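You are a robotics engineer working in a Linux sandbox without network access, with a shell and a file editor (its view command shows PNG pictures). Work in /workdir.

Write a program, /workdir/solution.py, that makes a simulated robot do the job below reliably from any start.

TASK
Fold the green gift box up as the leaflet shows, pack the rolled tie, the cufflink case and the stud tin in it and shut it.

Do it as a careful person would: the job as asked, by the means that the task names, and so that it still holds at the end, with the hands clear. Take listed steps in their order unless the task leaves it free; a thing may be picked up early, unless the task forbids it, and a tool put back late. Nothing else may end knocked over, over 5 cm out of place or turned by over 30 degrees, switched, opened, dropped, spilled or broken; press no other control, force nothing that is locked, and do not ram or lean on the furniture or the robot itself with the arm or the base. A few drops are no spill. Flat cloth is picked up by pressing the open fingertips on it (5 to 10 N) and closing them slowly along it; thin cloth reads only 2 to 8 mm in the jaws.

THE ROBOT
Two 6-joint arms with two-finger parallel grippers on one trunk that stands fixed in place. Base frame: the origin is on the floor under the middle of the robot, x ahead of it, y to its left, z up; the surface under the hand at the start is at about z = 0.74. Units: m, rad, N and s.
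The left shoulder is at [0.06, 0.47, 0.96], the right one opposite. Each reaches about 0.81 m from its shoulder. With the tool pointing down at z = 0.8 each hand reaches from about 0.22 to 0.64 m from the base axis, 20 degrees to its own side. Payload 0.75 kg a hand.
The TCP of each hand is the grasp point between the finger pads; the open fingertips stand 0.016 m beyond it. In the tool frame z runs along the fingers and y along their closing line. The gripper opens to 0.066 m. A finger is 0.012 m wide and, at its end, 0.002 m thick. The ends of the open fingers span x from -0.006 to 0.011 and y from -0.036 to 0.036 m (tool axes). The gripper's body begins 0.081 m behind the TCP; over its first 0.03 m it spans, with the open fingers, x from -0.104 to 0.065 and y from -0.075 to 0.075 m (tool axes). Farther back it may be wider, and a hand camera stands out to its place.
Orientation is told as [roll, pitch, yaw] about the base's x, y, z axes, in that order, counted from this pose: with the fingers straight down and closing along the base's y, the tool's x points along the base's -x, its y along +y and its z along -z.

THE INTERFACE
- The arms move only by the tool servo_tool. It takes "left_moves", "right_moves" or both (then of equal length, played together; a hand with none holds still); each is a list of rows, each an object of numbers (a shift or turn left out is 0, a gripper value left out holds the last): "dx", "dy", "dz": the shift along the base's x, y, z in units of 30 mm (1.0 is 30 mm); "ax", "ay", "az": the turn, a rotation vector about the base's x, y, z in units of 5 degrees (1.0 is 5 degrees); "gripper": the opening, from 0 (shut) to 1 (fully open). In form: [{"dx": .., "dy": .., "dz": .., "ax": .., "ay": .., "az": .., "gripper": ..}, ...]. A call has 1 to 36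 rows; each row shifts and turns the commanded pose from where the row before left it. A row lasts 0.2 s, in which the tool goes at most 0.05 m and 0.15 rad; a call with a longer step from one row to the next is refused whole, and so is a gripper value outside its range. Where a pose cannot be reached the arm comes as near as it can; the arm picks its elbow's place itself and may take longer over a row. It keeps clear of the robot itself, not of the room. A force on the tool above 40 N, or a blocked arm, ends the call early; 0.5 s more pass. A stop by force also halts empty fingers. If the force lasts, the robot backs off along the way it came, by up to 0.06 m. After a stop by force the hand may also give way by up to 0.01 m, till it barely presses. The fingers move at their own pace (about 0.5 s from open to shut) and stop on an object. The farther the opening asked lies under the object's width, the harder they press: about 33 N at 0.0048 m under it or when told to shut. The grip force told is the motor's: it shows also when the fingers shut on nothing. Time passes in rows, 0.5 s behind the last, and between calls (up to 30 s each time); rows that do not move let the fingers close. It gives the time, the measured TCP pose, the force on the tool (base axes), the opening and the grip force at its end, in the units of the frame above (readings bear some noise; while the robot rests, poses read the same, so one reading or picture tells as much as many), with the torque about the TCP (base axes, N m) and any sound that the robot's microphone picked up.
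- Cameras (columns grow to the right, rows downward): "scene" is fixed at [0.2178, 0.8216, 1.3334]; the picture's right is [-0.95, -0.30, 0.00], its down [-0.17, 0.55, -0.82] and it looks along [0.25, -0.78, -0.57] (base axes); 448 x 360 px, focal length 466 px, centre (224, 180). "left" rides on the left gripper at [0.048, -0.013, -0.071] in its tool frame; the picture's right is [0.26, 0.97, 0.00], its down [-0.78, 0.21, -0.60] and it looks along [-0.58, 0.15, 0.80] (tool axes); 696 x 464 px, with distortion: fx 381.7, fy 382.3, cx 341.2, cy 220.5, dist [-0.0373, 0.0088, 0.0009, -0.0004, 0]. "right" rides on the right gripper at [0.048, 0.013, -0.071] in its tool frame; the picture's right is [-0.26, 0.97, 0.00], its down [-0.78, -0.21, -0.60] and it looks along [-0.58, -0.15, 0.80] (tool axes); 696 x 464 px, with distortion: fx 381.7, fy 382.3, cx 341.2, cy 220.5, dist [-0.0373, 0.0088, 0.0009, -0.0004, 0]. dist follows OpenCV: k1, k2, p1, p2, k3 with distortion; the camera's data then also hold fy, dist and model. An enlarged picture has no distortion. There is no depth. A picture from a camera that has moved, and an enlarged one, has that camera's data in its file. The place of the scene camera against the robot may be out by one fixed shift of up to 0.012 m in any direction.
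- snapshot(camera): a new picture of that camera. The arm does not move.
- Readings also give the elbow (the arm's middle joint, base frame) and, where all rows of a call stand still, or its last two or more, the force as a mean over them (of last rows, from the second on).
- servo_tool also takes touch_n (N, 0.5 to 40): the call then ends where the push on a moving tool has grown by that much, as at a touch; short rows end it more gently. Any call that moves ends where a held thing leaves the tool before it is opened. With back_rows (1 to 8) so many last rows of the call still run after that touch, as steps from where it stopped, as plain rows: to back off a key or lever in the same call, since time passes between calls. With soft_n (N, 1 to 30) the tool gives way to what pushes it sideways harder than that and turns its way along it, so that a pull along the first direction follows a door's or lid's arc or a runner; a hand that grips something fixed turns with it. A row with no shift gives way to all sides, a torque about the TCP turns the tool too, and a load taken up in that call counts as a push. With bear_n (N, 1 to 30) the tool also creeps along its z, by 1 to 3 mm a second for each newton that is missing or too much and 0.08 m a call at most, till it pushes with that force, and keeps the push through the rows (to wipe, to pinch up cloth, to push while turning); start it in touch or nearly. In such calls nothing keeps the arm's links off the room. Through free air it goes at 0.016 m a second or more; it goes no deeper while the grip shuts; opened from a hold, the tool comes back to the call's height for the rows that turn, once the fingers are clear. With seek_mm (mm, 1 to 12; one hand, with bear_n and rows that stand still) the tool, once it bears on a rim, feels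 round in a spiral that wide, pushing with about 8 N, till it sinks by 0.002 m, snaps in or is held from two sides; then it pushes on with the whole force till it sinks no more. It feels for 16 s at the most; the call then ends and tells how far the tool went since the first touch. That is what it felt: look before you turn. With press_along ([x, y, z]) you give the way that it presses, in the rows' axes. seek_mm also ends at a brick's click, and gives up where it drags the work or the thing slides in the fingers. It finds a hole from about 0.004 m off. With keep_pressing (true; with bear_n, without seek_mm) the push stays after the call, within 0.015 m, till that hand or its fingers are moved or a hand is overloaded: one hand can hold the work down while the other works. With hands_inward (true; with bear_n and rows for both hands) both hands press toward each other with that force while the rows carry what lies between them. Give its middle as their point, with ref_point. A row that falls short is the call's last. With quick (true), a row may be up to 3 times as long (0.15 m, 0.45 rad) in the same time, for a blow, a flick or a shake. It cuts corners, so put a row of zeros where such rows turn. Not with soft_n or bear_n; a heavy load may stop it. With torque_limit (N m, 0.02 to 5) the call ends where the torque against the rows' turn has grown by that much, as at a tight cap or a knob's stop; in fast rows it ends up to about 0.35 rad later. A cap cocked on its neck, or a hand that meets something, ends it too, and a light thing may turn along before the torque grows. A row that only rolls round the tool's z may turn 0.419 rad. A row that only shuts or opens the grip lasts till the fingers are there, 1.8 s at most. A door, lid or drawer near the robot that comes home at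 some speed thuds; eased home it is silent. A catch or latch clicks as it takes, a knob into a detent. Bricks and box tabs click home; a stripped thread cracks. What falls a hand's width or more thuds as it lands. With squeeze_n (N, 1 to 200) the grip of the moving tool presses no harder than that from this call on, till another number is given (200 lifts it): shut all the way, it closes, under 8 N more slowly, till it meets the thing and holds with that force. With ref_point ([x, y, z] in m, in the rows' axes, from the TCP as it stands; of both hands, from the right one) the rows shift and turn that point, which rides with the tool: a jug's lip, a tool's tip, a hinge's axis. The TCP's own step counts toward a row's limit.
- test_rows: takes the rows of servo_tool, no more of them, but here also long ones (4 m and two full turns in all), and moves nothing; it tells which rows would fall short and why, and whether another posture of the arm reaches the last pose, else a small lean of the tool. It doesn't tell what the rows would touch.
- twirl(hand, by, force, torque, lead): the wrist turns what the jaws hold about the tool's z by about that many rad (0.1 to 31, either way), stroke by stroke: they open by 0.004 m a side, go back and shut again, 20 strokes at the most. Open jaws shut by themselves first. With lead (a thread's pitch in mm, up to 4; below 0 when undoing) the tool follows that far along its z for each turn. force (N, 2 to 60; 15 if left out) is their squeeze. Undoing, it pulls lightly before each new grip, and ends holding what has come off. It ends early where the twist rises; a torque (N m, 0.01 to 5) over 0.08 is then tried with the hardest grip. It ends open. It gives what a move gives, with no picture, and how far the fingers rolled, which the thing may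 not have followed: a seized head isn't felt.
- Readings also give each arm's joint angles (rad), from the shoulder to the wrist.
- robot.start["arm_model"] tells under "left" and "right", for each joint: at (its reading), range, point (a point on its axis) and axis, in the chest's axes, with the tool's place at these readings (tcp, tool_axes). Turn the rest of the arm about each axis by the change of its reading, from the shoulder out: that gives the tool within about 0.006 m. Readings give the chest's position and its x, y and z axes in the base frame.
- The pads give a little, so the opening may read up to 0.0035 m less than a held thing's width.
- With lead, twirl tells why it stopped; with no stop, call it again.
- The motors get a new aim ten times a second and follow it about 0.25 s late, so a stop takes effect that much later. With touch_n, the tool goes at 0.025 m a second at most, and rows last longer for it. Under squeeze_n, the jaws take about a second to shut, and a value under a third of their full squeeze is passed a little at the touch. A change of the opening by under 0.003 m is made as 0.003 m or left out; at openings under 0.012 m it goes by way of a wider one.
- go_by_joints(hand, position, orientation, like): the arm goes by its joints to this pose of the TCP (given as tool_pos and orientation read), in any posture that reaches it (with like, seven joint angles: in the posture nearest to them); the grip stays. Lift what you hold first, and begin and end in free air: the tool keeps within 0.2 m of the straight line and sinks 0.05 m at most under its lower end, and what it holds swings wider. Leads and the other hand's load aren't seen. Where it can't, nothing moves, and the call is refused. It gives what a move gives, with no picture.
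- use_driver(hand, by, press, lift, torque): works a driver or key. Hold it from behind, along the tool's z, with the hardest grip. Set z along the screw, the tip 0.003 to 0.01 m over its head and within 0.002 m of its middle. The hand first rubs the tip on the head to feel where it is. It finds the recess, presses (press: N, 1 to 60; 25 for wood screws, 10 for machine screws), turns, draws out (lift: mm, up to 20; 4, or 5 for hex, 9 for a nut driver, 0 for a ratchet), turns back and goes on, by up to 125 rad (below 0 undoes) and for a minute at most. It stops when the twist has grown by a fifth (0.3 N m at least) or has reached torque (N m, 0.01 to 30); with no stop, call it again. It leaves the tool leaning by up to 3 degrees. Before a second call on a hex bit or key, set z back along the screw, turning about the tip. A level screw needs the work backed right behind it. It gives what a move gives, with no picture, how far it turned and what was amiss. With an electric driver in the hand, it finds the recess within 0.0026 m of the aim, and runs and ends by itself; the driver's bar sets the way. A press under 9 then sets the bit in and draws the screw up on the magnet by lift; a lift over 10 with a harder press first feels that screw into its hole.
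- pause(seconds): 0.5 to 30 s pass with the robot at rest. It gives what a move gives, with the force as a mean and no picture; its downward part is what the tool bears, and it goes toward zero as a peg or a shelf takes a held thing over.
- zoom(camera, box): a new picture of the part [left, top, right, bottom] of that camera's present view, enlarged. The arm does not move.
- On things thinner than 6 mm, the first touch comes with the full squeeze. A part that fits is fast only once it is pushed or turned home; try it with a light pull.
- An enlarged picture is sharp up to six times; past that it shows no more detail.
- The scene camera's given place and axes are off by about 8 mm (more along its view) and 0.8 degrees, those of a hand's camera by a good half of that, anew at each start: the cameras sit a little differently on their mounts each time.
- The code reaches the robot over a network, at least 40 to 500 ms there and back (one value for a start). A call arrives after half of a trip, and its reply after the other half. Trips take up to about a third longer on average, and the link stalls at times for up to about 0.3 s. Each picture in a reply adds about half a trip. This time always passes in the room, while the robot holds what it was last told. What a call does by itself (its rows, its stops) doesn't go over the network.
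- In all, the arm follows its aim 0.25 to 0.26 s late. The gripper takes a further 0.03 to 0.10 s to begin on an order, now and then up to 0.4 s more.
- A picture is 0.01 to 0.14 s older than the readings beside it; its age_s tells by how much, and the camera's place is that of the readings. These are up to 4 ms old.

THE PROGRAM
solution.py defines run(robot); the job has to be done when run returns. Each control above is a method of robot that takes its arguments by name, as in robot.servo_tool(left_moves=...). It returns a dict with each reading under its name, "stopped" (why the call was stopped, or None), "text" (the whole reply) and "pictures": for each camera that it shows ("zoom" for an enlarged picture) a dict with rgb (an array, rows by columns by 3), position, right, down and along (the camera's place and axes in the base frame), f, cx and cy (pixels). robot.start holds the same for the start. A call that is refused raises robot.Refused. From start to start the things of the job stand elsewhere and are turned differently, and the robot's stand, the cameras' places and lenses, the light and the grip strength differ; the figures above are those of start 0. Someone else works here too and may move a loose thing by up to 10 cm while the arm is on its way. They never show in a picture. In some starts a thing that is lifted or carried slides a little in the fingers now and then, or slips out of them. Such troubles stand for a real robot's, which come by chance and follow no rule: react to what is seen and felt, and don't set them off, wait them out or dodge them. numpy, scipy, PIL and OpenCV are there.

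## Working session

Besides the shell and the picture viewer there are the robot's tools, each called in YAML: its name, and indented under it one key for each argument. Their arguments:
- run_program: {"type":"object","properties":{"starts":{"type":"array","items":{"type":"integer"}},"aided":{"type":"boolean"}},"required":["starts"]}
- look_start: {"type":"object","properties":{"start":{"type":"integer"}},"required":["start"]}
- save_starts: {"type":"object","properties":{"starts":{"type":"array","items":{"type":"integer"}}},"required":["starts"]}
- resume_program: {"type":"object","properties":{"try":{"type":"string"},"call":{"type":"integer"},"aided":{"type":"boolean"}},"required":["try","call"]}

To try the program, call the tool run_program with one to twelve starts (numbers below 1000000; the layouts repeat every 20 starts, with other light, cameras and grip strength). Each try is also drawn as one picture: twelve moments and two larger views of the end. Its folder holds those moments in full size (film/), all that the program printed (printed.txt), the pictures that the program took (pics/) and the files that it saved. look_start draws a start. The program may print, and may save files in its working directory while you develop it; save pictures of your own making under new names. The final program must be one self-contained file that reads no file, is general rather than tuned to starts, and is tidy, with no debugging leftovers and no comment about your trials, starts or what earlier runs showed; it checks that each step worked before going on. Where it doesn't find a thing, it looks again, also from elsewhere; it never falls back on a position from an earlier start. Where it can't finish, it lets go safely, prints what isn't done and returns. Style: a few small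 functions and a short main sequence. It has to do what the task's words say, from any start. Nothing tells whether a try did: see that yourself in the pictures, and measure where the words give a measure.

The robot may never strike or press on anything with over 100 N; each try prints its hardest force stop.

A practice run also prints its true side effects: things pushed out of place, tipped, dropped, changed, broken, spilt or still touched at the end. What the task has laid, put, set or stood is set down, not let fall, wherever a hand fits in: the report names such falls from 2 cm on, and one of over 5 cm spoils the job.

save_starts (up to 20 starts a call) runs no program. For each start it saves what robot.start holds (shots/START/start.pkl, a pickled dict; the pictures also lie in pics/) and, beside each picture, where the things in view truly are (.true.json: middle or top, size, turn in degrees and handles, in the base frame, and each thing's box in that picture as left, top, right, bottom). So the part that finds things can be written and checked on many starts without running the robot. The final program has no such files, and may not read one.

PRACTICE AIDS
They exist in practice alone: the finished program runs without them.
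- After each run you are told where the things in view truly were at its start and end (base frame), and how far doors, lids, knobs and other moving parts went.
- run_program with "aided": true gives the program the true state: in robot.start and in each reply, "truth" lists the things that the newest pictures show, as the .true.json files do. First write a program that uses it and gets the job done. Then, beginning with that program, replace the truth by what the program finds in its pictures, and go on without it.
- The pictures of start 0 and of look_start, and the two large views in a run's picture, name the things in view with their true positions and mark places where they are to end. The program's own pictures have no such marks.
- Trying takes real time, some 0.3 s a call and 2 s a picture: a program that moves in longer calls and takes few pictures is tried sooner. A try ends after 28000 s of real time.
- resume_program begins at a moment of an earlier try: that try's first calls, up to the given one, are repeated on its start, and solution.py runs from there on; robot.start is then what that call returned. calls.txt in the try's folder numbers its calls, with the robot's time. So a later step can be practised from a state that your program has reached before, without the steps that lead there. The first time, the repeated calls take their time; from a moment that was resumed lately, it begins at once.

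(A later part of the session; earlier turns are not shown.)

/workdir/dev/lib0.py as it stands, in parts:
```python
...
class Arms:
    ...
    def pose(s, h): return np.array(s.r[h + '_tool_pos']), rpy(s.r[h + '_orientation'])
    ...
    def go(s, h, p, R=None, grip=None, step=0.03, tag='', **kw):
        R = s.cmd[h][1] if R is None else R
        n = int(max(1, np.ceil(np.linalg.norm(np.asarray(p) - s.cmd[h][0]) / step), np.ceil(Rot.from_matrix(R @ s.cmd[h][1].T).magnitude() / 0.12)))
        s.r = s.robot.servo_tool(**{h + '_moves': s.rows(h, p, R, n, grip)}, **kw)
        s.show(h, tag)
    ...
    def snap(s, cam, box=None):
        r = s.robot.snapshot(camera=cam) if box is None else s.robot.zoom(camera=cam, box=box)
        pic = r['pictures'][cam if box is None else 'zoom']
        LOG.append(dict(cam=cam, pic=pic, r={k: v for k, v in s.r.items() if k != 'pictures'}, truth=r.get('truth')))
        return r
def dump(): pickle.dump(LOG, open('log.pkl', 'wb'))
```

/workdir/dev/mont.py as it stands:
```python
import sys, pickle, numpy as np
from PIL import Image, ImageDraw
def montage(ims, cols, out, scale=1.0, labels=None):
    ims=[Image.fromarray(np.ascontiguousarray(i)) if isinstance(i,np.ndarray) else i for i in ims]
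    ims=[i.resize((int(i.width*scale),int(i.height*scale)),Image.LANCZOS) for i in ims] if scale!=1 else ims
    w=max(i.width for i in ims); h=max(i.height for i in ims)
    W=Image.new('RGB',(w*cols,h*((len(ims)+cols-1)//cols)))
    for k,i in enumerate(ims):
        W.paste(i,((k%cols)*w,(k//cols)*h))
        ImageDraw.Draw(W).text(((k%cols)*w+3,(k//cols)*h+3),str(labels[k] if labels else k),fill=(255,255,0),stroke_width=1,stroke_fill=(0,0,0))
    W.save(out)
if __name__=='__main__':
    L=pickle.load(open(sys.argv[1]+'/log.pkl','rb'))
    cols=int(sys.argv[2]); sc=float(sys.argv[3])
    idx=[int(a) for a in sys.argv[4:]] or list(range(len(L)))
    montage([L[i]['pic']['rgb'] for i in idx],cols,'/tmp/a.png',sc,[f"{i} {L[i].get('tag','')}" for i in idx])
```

View /tmp/a.png

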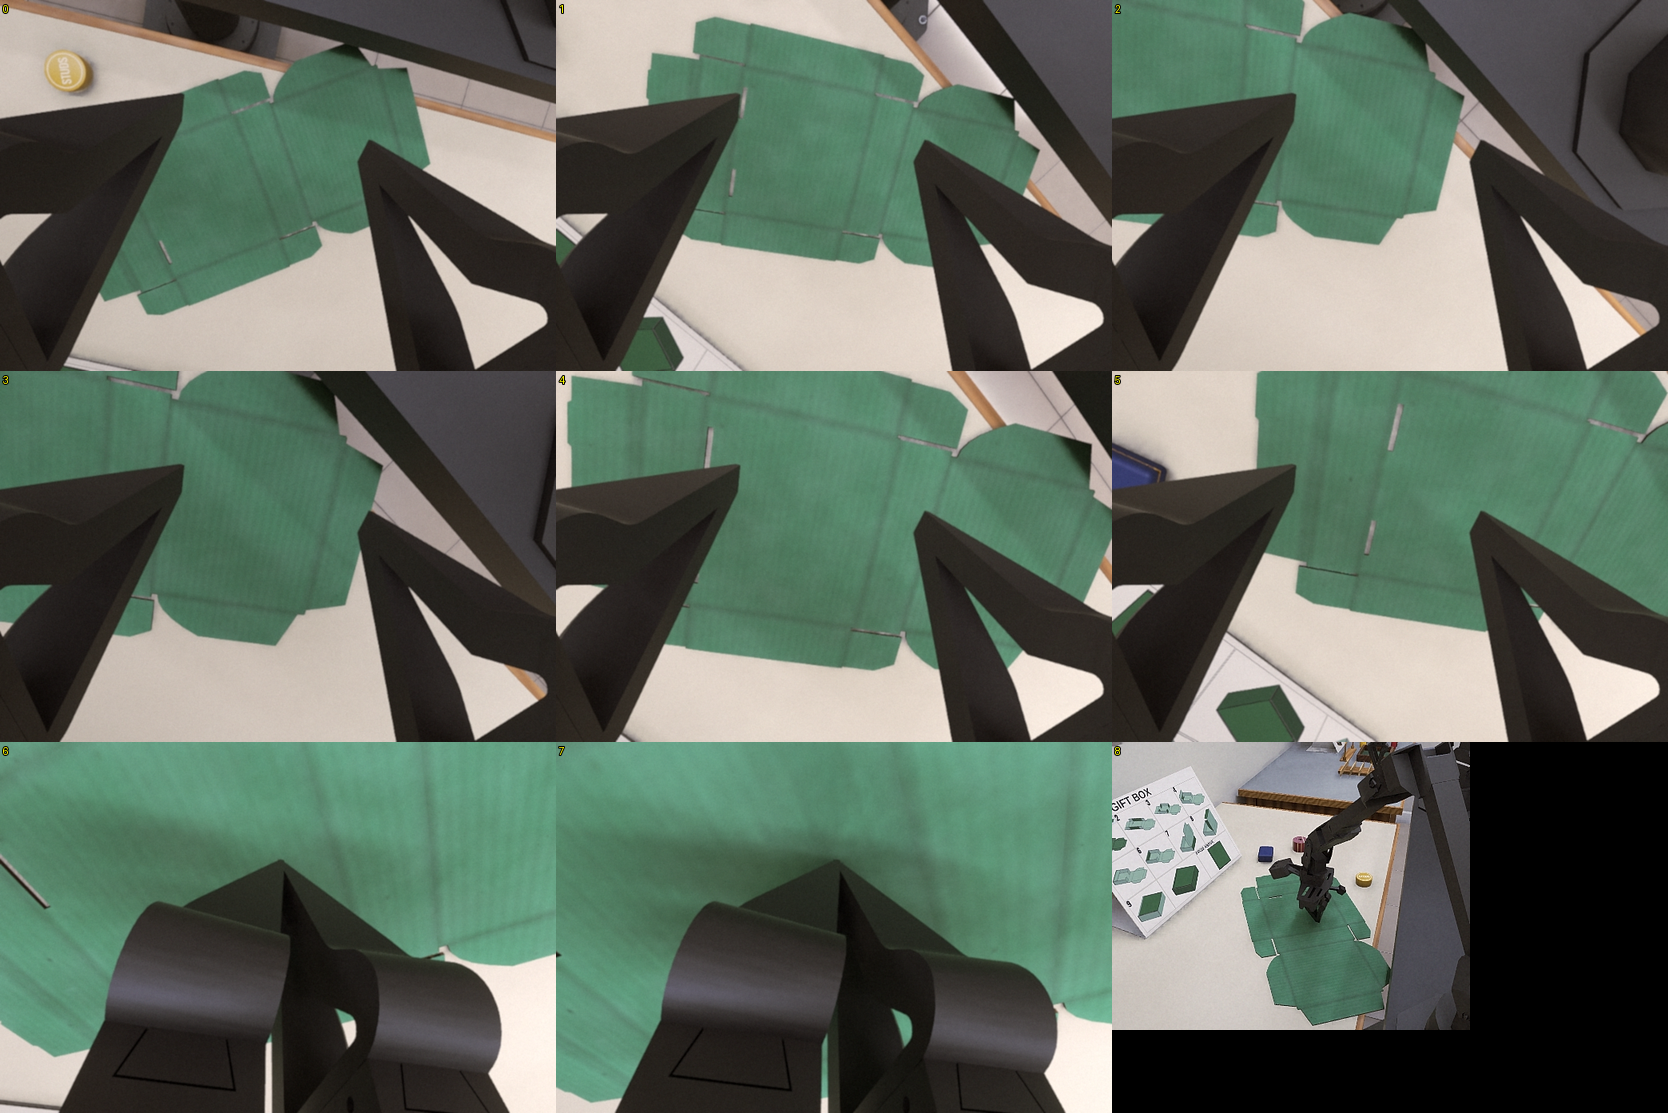

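```bash
cd /workdir; cat > dev/geo1.py <<'EOF'
import json, numpy as np, collections
from scipy.optimize import least_squares
obs=[]
for s in range(20):
    T={}
    for c in ['scene','left','right']:
        for t in json.load(open(f'shots/{s}/pics/000_{c}.true.json'))['things']: T[t['name']]=t
    for n,t in T.items():
        if n.startswith('green gift box'):
            k=n[15:]
            for f in ('centre','pivot','top'):
                if f in t: obs.append((s,k+':'+f,t[f][:2]))
            for h in t.get('handles',[]): obs.append((s,k+':handle',h[:2]))
    obs.append((s,'yaw',T['green gift box']['yaw']))
keys=sorted({k for s,k,_ in obs if k!='yaw'})
def res(x):
    P=x[:60].reshape(20,3); Q=x[60:].reshape(-1,2); r=[]
    for s,k,v in obs:
        if k=='yaw': r.append((np.degrees(P[s,2])-v)*0.001); continue
        q=Q[keys.index(k)]; c,sn=np.cos(P[s,2]),np.sin(P[s,2])
        r+= [P[s,0]+c*q[0]-sn*q[1]-v[0],P[s,1]+sn*q[0]+c*q[1]-v[1]]
    r+=list(Q[keys.index(':centre')]*10); r.append(Q[keys.index('lid:centre')][0]*10)
    return np.array(r)
x=least_squares(res,np.r_[np.tile([0.4,0.1,0],20),np.zeros(2*len(keys))]).x
for k,q in zip(keys,x[60:].reshape(-1,2)): print(k,np.round(q*1000,1),sum(1 for o in obs if o[1]==k))
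np.save('dev/true_poses.npy',x[:60].reshape(20,3))
EOF
python3 dev/geo1.py
```

```text
:centre [0. 0.] 20
back wall:centre [-1.000e-01  1.057e+02] 20
back wall:pivot [-0.  81.5] 20
front wall:centre [  -0.2 -105.8] 19
front wall:pivot [ -0.1 -81.6] 19
inner wall:centre [-1.000e-01 -1.601e+02] 20
inner wall:handle [  -0.2 -175.8] 20
inner wall:pivot [  -0.2 -136.5] 20
inside:top [0.  1.6] 20
left back ear:centre [-115.4  105.3] 17
left back ear:handle [-105.5  125.7] 17
left back ear:pivot [-116.1   78.3] 17
left front ear:centre [-115.6 -107.4] 16
left front ear:handle [-105.9 -130.2] 16
left front ear:pivot [-116.2  -78.3] 16
left lid wing:centre [-105.3  209.3] 12
left lid wing:handle [-118.8  220.4] 12
left lid wing:pivot [-86.8 206.4] 12
left side:centre [-115.8    0. ] 16
left side:pivot [-91.6  -0. ] 16
lid flap:centre [  0. 302.] 3
lid flap:handle [1.000e-01 3.148e+02] 3
lid flap:pivot [2.000e-01 2.828e+02] 3
lid:centre [ -0.  206.3] 19
lid:pivot [ -0.  129.5] 19
right back ear:centre [115.5 105.2] 17
right back ear:handle [111.4 125.6] 17
right back ear:pivot [116.3  78.1] 17
right front ear:centre [ 115.4 -107.6] 13
right front ear:handle [ 111.1 -130.5] 13
right front ear:pivot [116.2 -78.5] 13
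right lid wing:centre [105.7 209.3] 6
right lid wing:handle [119.3 220.1] 6
right lid wing:pivot [ 87.  206.1] 6
right side:centre [115.6  -0.3] 20
right side:pivot [91.5 -0.1] 20
wall top:centre [  -0.  -133.4] 19
wall top:pivot [-1.000e-01 -1.297e+02] 19
```

```bash
cd /workdir; cat > dev/rect.py <<'EOF'
import sys, pickle, numpy as np, cv2
sys.path.insert(0,'dev')
from mont import montage
def camK(p): return np.array([[p['f'],0,p['cx']],[0,p.get('fy',p['f']),p['cy']],[0,0,1]]), np.array(p.get('dist',np.zeros(5)),float)
def boxcam(p,pose):
    c,s=np.cos(pose[2]),np.sin(pose[2]); Rb=np.array([[c,-s,0],[s,c,0],[0,0,1]]); tb=np.array([pose[0],pose[1],0.743])
    Rc=np.array([p['right'],p['down'],p['along']]); u,_,v=np.linalg.svd(Rc); Rc=u@v
    return Rc@Rb, Rc@(tb-p['position'])
def rectify(p,R,t,ur=(-.16,.16),vr=(-.2,.35),res=0.0004):
    U,V=np.meshgrid(np.arange(*ur,res),np.arange(*vr,res),indexing='ij')
    X=np.stack([U,V,0*U],-1).reshape(-1,3); K,d=camK(p)
    px=cv2.projectPoints(X,cv2.Rodrigues(R)[0],t,K,d)[0].reshape(U.shape+(2,)).astype(np.float32)
    return cv2.remap(p['rgb'],px[...,0],px[...,1],cv2.INTER_CUBIC)
if __name__=='__main__':
    L=pickle.load(open('runs/005_start0/log.pkl','rb')); P=np.load('dev/true_poses.npy')[0]
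    ims=[]
    for i in (0,1,2,4):
        im=rectify(L[i]['pic'],*boxcam(L[i]['pic'],P),res=0.0007).copy()
        for u in (-.0915,.0915): cv2.line(im,(0,int((u+.16)/.0007)),(2000,int((u+.16)/.0007)),(255,0,0))
        for v in (-.0815,.0815,.1295,.2828): cv2.line(im,(int((v+.2)/.0007),0),(int((v+.2)/.0007),2000),(255,0,0))
        ims.append(im)
    montage(ims,2,'/tmp/a.png')
EOF
python3 dev/rect.py
```

```text
(no output)
```

View /tmp/a.png

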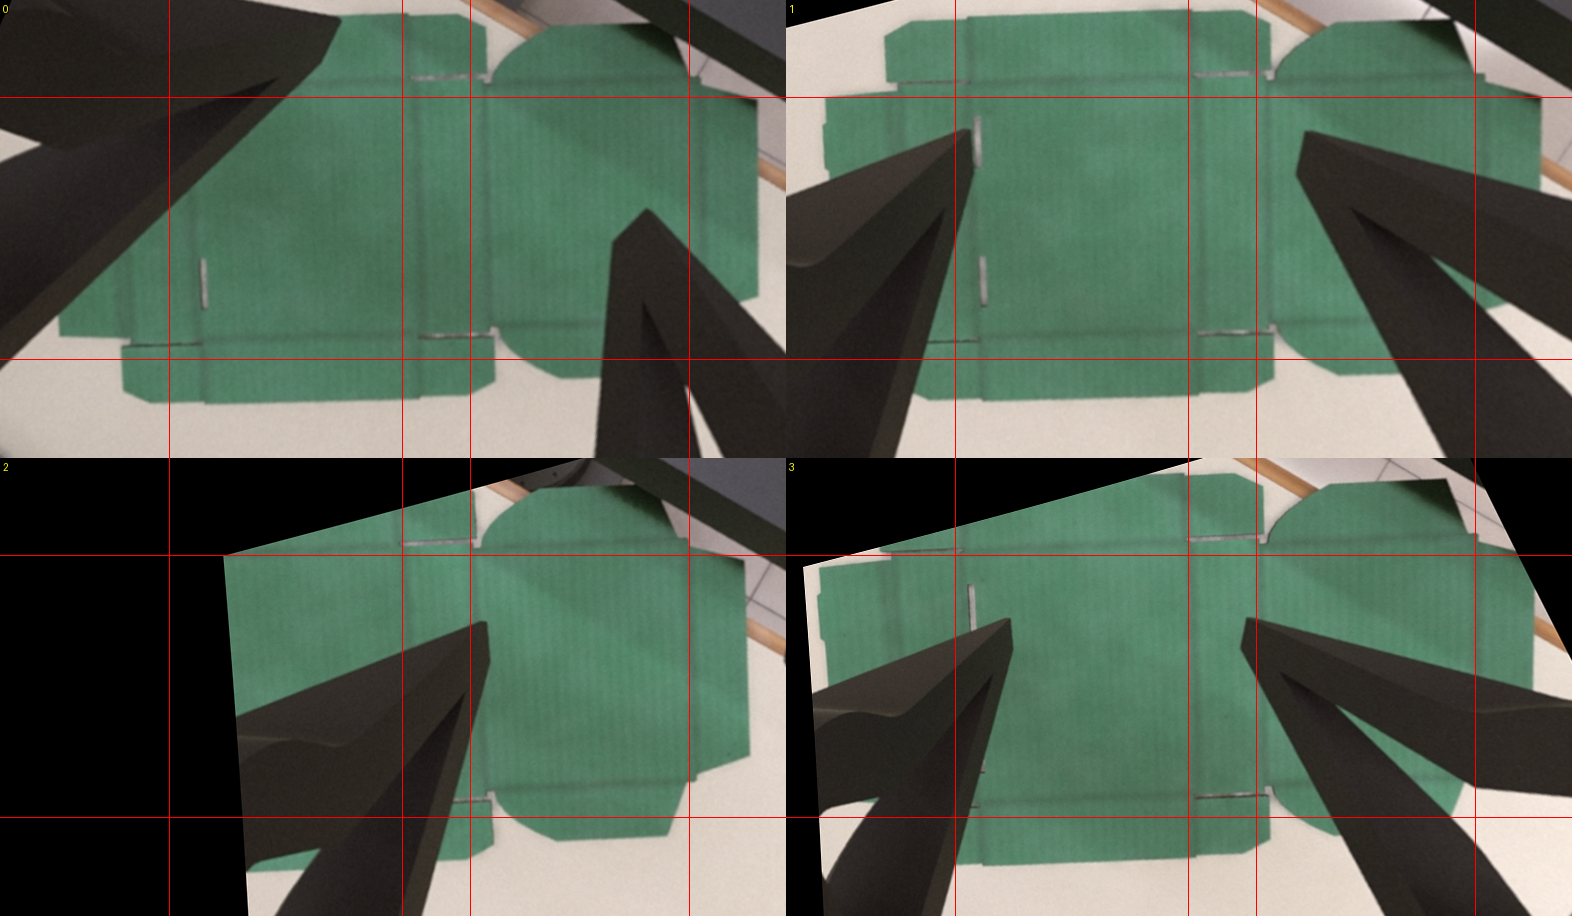

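```bash
cd /workdir; cat > dev/rect2.py <<'EOF'
import sys, pickle, numpy as np, cv2
sys.path.insert(0,'dev')
from rect import *
from scipy.optimize import least_squares
from scipy.ndimage import map_coordinates, gaussian_filter
L=pickle.load(open('runs/005_start0/log.pkl','rb')); P=np.load('dev/true_poses.npy')[0]
def proj(p,x,X):
    K,d=camK(p); return cv2.projectPoints(np.asarray(X,float),x[:3],x[3:],K,d)[0][:,0]
creases=[((-91.5,-75),(-91.5,75)),((91.5,-75),(91.5,75)),((-85,-81.5),(-68,-81.5)),((-25,-81.5),(25,-81.5)),((-85,81.5),(85,81.5)),((-80,129.5),(80,129.5)),((-80,282.8),(80,282.8)),((-86.9,140),(-86.9,270)),((86.9,140),(86.9,270)),((-80,-133.1),(80,-133.1))]
hand={1:[((-91.5,-81.5),(184,81)),((-91.5,81.5),(410,74)),((91.5,81.5),(416,333)),((91.5,-81.5),(192,340)),((-86.9,282.8),(693,73))],
 4:[((-91.5,-81.5),(180,549-458)),((-91.5,81.5),(405,539-458)),((91.5,81.5),(411,797-458)),((91.5,-81.5),(197,806-458)),((-86.9,282.8),(685,535-458))],
 2:[((-91.5,81.5),(405,544-458)),((-86.9,282.8),(685,540-458)),((86.9,282.8),(692,780-458)),((86.9,129.5),(488,795-458)),((-86.9,129.5),(478,548-458))],
 0:[((-91.5,81.5),(414,76)),((-86.9,282.8),(698,77)),((91.5,81.5),(421,335)),((91.5,-81.5),(201,344))]}
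ims=[]; poses={}
for i in (1,4,2,0):
    p=L[i]['pic']; R,t=boxcam(p,P); x0=np.r_[cv2.Rodrigues(R)[0][:,0],t]
    X=np.array([[a[0],a[1],0] for a,b in hand[i]])/1000
    px=proj(p,x0,[[-.16+b[1]*.0007,-.2+b[0]*.0007,0] for a,b in hand[i]])
    x=least_squares(lambda x:(proj(p,x,X)-px).ravel(),x0).x
    rgb=p['rgb'].astype(float); g=gaussian_filter(rgb[...,1],1.0); green=(rgb[...,1]-rgb[...,0])>15
    for it in range(3):
        A=[];N=[];Q=[]
        for a,b in creases:
            a=np.r_[a,0]/1000;b=np.r_[b,0]/1000;d=(b-a)/np.linalg.norm(b-a);n=np.cross(d,[0,0,1]);k=int(np.linalg.norm(b-a)/.015)
            for s in np.linspace(0,1,k+1):
                c=a+(b-a)*s; offs=np.linspace(-.008,.008,65)
                G=(c+offs[:,None,None]*n+np.linspace(-.005,.005,11)[None,:,None]*d).reshape(-1,3); q=proj(p,x,G)
                if map_coordinates(green.astype(float),q.T[::-1],order=0).min()<1: continue
                pr=map_coordinates(g,q.T[::-1],order=1).reshape(65,11).mean(1); pr=gaussian_filter(pr-np.linspace(pr[:5].mean(),pr[-5:].mean(),65),4)
                j=pr.argmin()
                if pr[j]>-3: continue
                qq=proj(p,x,[c+offs[j]*n,c+offs[j]*n+d*.001]); tt=qq[1]-qq[0]; tt/=np.linalg.norm(tt)
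                A.append(c);Q.append(qq[0]);N.append([-tt[1],tt[0]])
        s=least_squares(lambda x:((proj(p,x,A)-Q)*N).sum(1),x,loss='soft_l1',f_scale=0.5); x=s.x
    print(i,len(A),s.fun.std(),np.degrees(np.linalg.norm(cv2.Rodrigues(cv2.Rodrigues(x[:3])[0]@R.T)[0])), (-cv2.Rodrigues(x[:3])[0].T@x[3:]+R.T@t)*1000)
    poses[i]=x
    im=rectify(p,cv2.Rodrigues(x[:3])[0],x[3:],ur=(-.15,.15),vr=(-.2,.34),res=0.0003).copy()
    for u in range(-150,151,10):
        cv2.putText(im,str(u),(2,int((u+150)/.3)+4),0,.4,(255,0,0))
        for v in range(-200,341,10): cv2.circle(im,(int(round((v+200)/.3)),int(round((u+150)/.3))),2 if u%50==0 and v%50==0 else 1,(255,0,0),-1)
    for v in range(-200,341,20): cv2.putText(im,str(v),(int((v+200)/.3)-12,14),0,.4,(255,0,0))
    cv2.imwrite(f'/tmp/r{i}.png',im[...,::-1])
pickle.dump(poses,open('dev/poses005.pkl','wb'))
EOF
python3 dev/rect2.py
```

```text
1 61 0.692328657047562 2.93207012657298 [-2.52134694 -4.2862612   6.49571674]
4 54 0.8893494099595697 2.967705139838443 [ 1.65999376 -1.06935455  8.28844387]
2 36 0.33916930295721404 3.43625352521877 [ 2.10624064 -5.58340968  6.94830664]
0 61 0.5711414090354429 3.196775731578278 [-3.98945207 -2.00766652  6.35298484]
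```

View /tmp/r1.png

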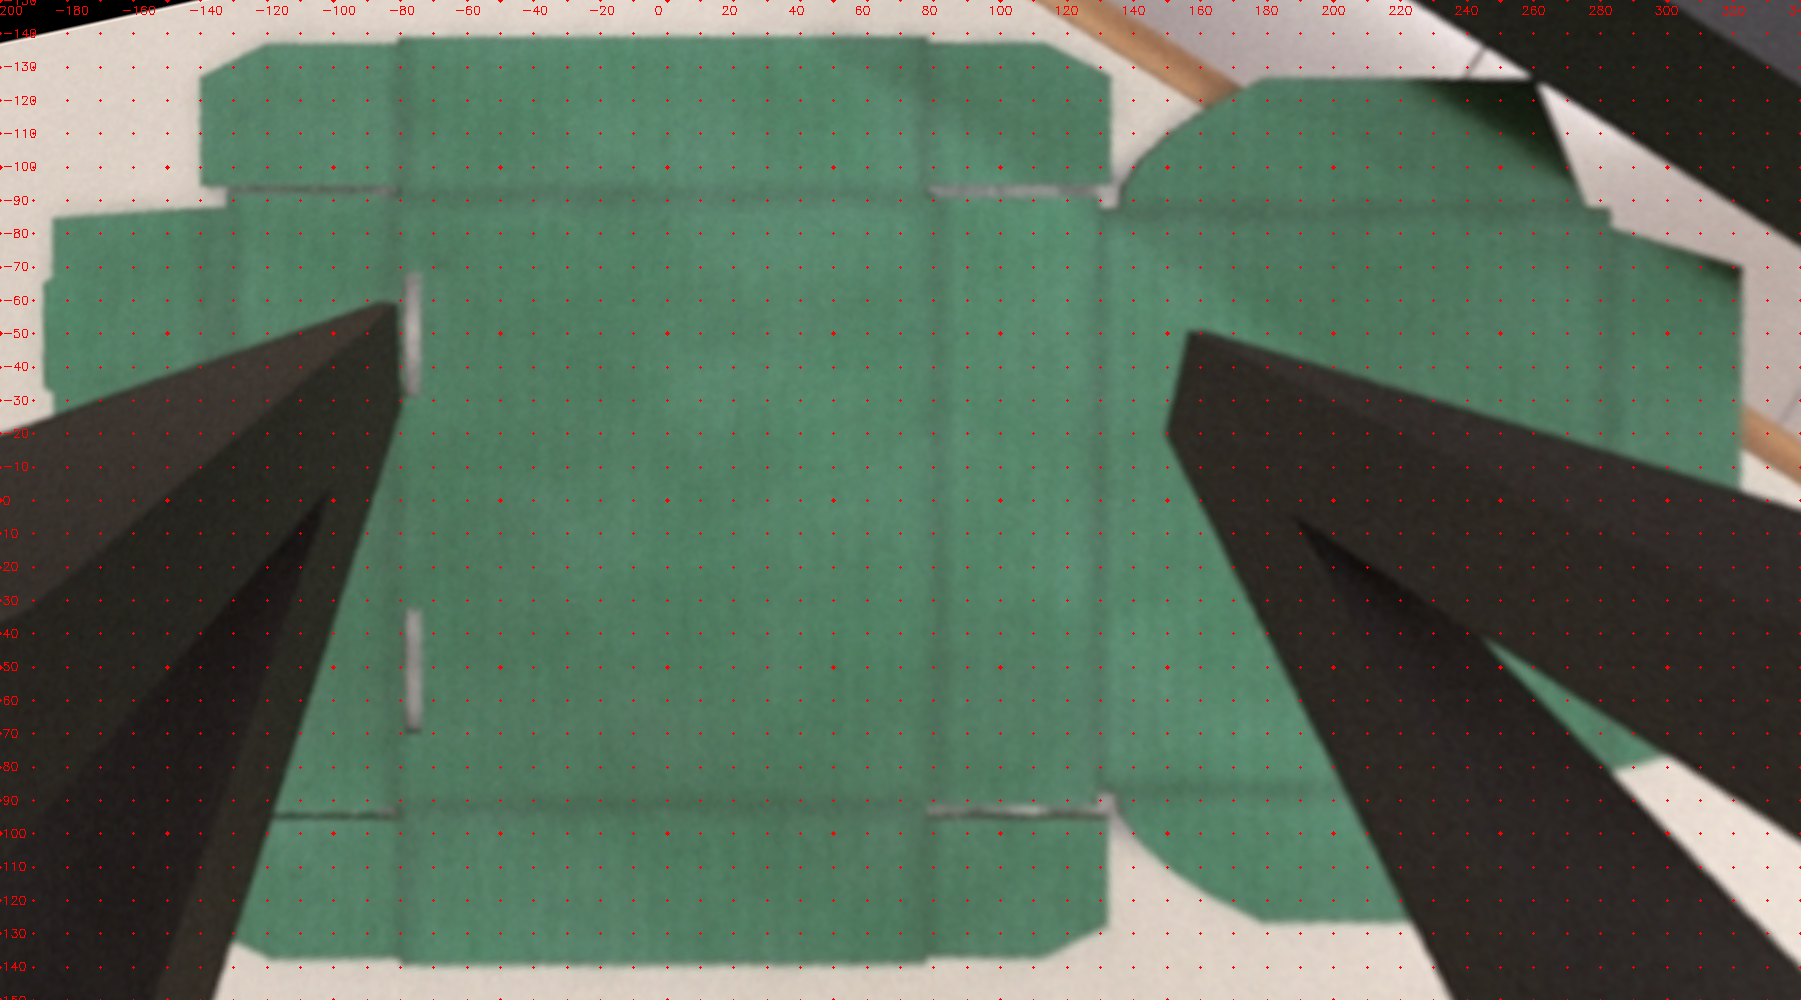

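View /tmp/r4.png

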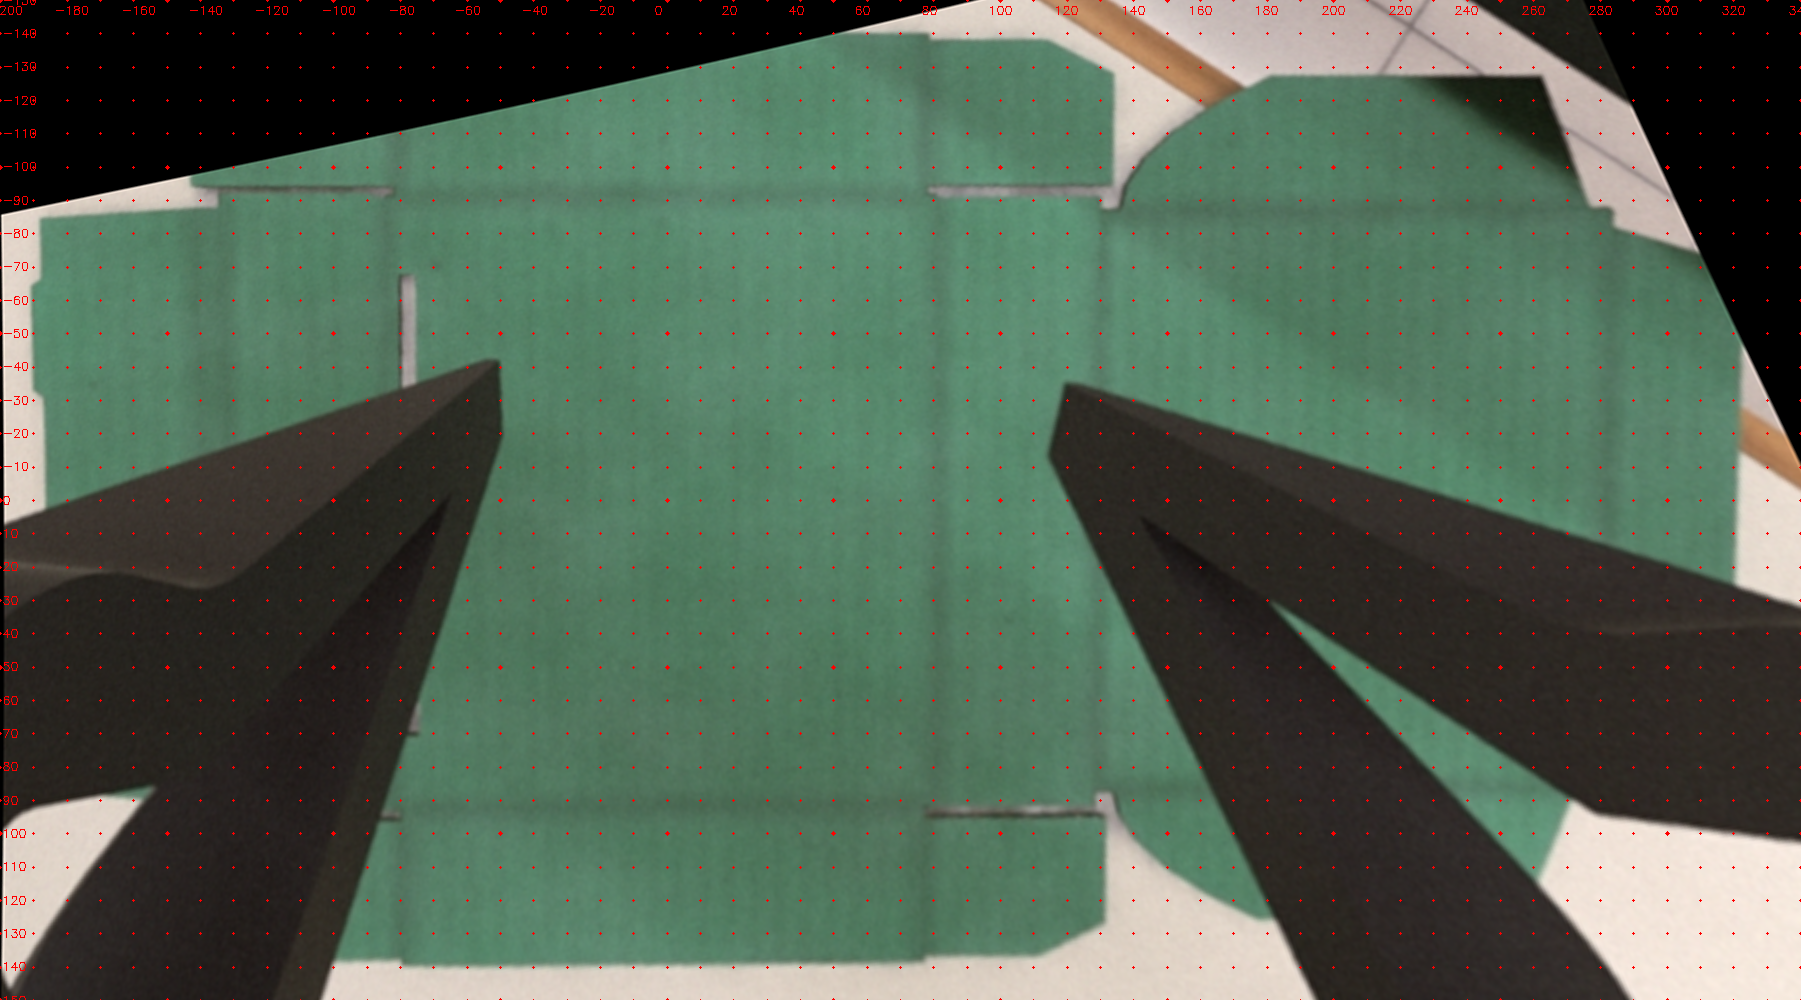

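```bash
cd /workdir
cat > dev/e2.py <<'EOF'
def proj(pic, X):
    d = np.asarray(X) - pic['position']
    return np.array([pic['cx'] + pic['f'] * d @ pic['right'] / (d @ pic['along']), pic['cy'] + pic['f'] * d @ pic['down'] / (d @ pic['along'])])
def run(robot):
    A = Arms(robot)
    sc = robot.start['pictures']['scene']
    A.go('right', [0.30, -0.3, 1.05])
    p = np.array([0.42, 0.12, 0.88])
    view = p + [0,0,0.05] - sc['position']; view /= np.linalg.norm(view)
    z = np.array([0, 0, -1.0]); z -= view * (z @ view); z /= np.linalg.norm(z)
    def shots():
        pm, Rm = A.pose('left')
        for back, w in ((0.035, 45), (0.09, 90)):
            c = proj(sc, pm - Rm[:, 2] * back)
            A.snap('scene', [int(c[0] - w*1.245), int(c[1] - w), int(c[0] + w*1.245), int(c[1] + w)])
    Ry = np.column_stack([np.cross(-view, z), -view, z])
    A.go('left', p, Ry); shots()
    Rx = np.column_stack([-view, np.cross(z, -view), z])
    A.go('left', p, Rx); shots()
    A.go('left', p, Rx, grip=0); A.go('left', p); shots()
    for g in (0,0.1,0.25,0.5,0.75,1.0):
        A.go('left', p, Rx, grip=g); A.go('left', p); A.snap('left')
    dump()
EOF
cat dev/lib0.py dev/e2.py > solution.py
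```

```text
(no output)
```

run_program:
  starts: [0]
  aided: true

```text
start 0: the program ran to its end; ended at 22 s after 29 calls; force stops 0; side effects: none; picture: runs/006_start0/film.png
truly, at the start (base frame, m): green gift box middle [0.409, 0.108, 0.741], turned 32.0 degrees; rolled tie middle [0.506, -0.207, 0.757], turned 26.0 degrees; green gift box inside top [0.408, 0.109, 0.743], turned 32.0 degrees; cufflink case middle [0.592, -0.12, 0.753], turned 106.0 degrees; stud tin middle [0.28, -0.07, 0.751], turned -163.0 degrees; green gift box left side middle [0.311, 0.046, 0.741], turned to 0.0 degrees (shut 90.0, open 0.0); green gift box left front ear middle [0.368, -0.045, 0.741], turned to -0.0 degrees (shut 90.0, open 0.0); green gift box left back ear middle [0.255, 0.135, 0.741], turned to 0.0 degrees (shut 90.0, open 0.0); green gift box back wall middle [0.352, 0.197, 0.741], turned to -0.0 degrees (shut 90.0, open 0.0); green gift box front wall middle [0.465, 0.018, 0.741], turned to -0.0 degrees (shut 90.0, open 0.0); green gift box left lid wing middle [0.208, 0.228, 0.741], turned to 0.0 degrees (shut 90.0, open 0.0); green gift box lid middle [0.298, 0.282, 0.741], turned to -0.0 degrees (shut 90.0, open 0.0); green gift box inner wall middle [0.494, -0.028, 0.741], turned to -0.0 degrees (shut 90.0, open 0.0); green gift box right side middle [0.506, 0.169, 0.741], turned to 0.0 degrees (shut 90.0, open 0.0); green gift box wall top middle [0.48, -0.005, 0.741], turned to -0.0 degrees (shut 90.0, open 0.0); green gift box right back ear middle [0.45, 0.258, 0.741], turned to 0.0 degrees (shut 90.0, open 0.0)
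truly, at the end (base frame, m): green gift box middle [0.409, 0.108, 0.741], turned 32.0 degrees; rolled tie middle [0.506, -0.207, 0.757], turned 26.0 degrees; green gift box inside top [0.408, 0.109, 0.743], turned 32.0 degrees; cufflink case middle [0.592, -0.12, 0.753], turned 106.0 degrees; stud tin middle [0.28, -0.07, 0.751], turned -163.0 degrees; green gift box back wall middle [0.352, 0.197, 0.741], turned to -0.0 degrees (shut 90.0, open 0.0); green gift box right side middle [0.506, 0.169, 0.741], turned to 0.0 degrees (shut 90.0, open 0.0); green gift box front wall middle [0.465, 0.018, 0.741], turned to -0.0 degrees (shut 90.0, open 0.0); green gift box left side middle [0.311, 0.046, 0.741], turned to 0.0 degrees (shut 90.0, open 0.0); green gift box wall top middle [0.48, -0.005, 0.741], turned to -0.0 degrees (shut 90.0, open 0.0); green gift box right back ear middle [0.45, 0.258, 0.741], turned to 0.0 degrees (shut 90.0, open 0.0); green gift box right front ear middle [0.564, 0.078, 0.741], turned to -0.0 degrees (shut 90.0, open 0.0); green gift box left back ear middle [0.255, 0.135, 0.741], turned to 0.0 degrees (shut 90.0, open 0.0); green gift box inner wall middle [0.494, -0.028, 0.741], turned to -0.0 degrees (shut 90.0, open 0.0); green gift box left front ear middle [0.368, -0.045, 0.741], turned to -0.0 degrees (shut 90.0, open 0.0); green gift box lid middle [0.298, 0.282, 0.741], turned to -0.0 degrees (shut 90.0, open 0.0)
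truly, parts that move: green gift box left side turns from 90 (shut) to 0 (open) degrees: 0 at the start, 0 to 0 on the way, 0 at the end; green gift box left front ear turns from 90 (shut) to 0 (open) degrees: -0 at the start, -0 to -0 on the way, -0 at the end; green gift box left back ear turns from 90 (shut) to 0 (open) degrees: 0 at the start, 0 to 0 on the way, 0 at the end; green gift box back wall turns from 90 (shut) to 0 (open) degrees: -0 at the start, -0 to -0 on the way, -0 at the end; green gift box front wall turns from 90 (shut) to 0 (open) degrees: -0 at the start, -0 to -0 on the way, -0 at the end; green gift box left lid wing turns from 90 (shut) to 0 (open) degrees: 0 at the start, 0 to 0 on the way, 0 at the end; green gift box lid turns from 90 (shut) to 0 (open) degrees: -0 at the start, -0 to -0 on the way, -0 at the end; green gift box inner wall turns from 90 (shut) to 0 (open) degrees: -0 at the start, -0 to -0 on the way, -0 at the end
 right t 2.0 cmd [ 0.3  -0.3   1.05] err mm [2.7 4.8 1.4] deg [-0.1  0.2  0.1] F [7.6, 6.5, 3.1] w 0.0659 
 left t 3.9 cmd [0.42 0.12 0.88] err mm [-2.   1.4  3.9] deg [-0.6  0.1 -0.8] F [-14.2, 13.6, -0.9] w 0.0659 
 left t 7.6 cmd [0.42 0.12 0.88] err mm [-1.7  0.2  3.3] deg [-0.2  0.9  0.7] F [-14.7, 15.9, -1.1] w 0.0659 
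 left t 9.2 cmd [0.42 0.12 0.88] err mm [-1.8  1.   1. ] deg [-0.3  1.4  0.5] F [-13.1, 14.2, -1.6] w 0.0 
 left t 10.0 cmd [0.42 0.12 0.88] err mm [-1.7  1.   1.1] deg [-0.3  1.4  0.5] F [-12.4, 12.8, -0.9] w 0.0 
 left t 11.1 cmd [0.42 0.12 0.88] err mm [-1.6  0.9  1.1] deg [-0.3  1.3  0.4] F [-10.8, 11.0, -0.9] w 0.0 
 left t 12.0 cmd [0.42 0.12 0.88] err mm [-1.5  0.9  1.1] deg [-0.3  1.3  0.4] F [-8.6, 11.2, -0.1] w 0.0 
 left t 13.2 cmd [0.42 0.12 0.88] err mm [-1.6  1.1  0.8] deg [-0.2  1.4  0.5] F [-13.6, 13.5, -2.0] w 0.0061 
 left t 14.0 cmd [0.42 0.12 0.88] err mm [-1.6  1.1  0.9] deg [-0.3  1.4  0.5] F [-12.2, 13.6, -1.9] w 0.0061 
 left t 15.1 cmd [0.42 0.12 0.88] err mm [-1.5  1.1  0.9] deg [-0.3  1.4  0.5] F [-5.1, 7.4, -0.3] w 0.016 
 left t 15.9 cmd [0.42 0.12 0.88] err mm [-1.5  1.1  0.9] deg [-0.3  1.4  0.5] F [-5.4, 6.7, 0.1] w 0.016 
 left t 17.1 cmd [0.42 0.12 0.88] err mm [-1.5  1.1  0.9] deg [-0.3  1.4  0.5] F [-6.3, 6.3, -1.3] w 0.033 
 left t 17.9 cmd [0.42 0.12 0.88] err mm [-1.5  1.1  0.8] deg [-0.3  1.4  0.5] F [-6.3, 5.8, -0.2] w 0.033 
 left t 19.1 cmd [0.42 0.12 0.88] err mm [-1.5  1.   0.8] deg [-0.3  1.4  0.5] F [-6.6, 5.7, 0.2] w 0.049 
 left t 19.9 cmd [0.42 0.12 0.88] err mm [-1.5  1.   0.8] deg [-0.3  1.4  0.5] F [-5.2, 5.6, 0.4] w 0.049 
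 left t 21.1 cmd [0.42 0.12 0.88] err mm [-2.2  1.8 -1.2] deg [-0.1  1.5  0.4] F [8.0, -8.0, 2.3] w 0.0659 
 left t 21.9 cmd [0.42 0.12 0.88] err mm [-2.2  1.9 -1.3] deg [-0.1  1.5  0.4] F [6.8, -7.2, 1.8] w 0.0659
```

```bash
cd /workdir; python3 dev/mont.py runs/006_start0 3 1.3 0 2 4 1 3 5; cp /tmp/a.png /tmp/b.png;  python3 dev/mont.py runs/006_start0 3 0.7 6 7 8 9 10 11; python3 -c "
import pickle
L=pickle.load(open('runs/006_start0/log.pkl','rb'))
for l in L[:6]: print(l['pic']['f'],l['pic']['rgb'].shape)"
```

```text
1865.6 (360, 448, 3)
932.8 (360, 448, 3)
1865.6 (360, 448, 3)
932.8 (360, 448, 3)
1865.6 (360, 448, 3)
932.8 (360, 448, 3)
```

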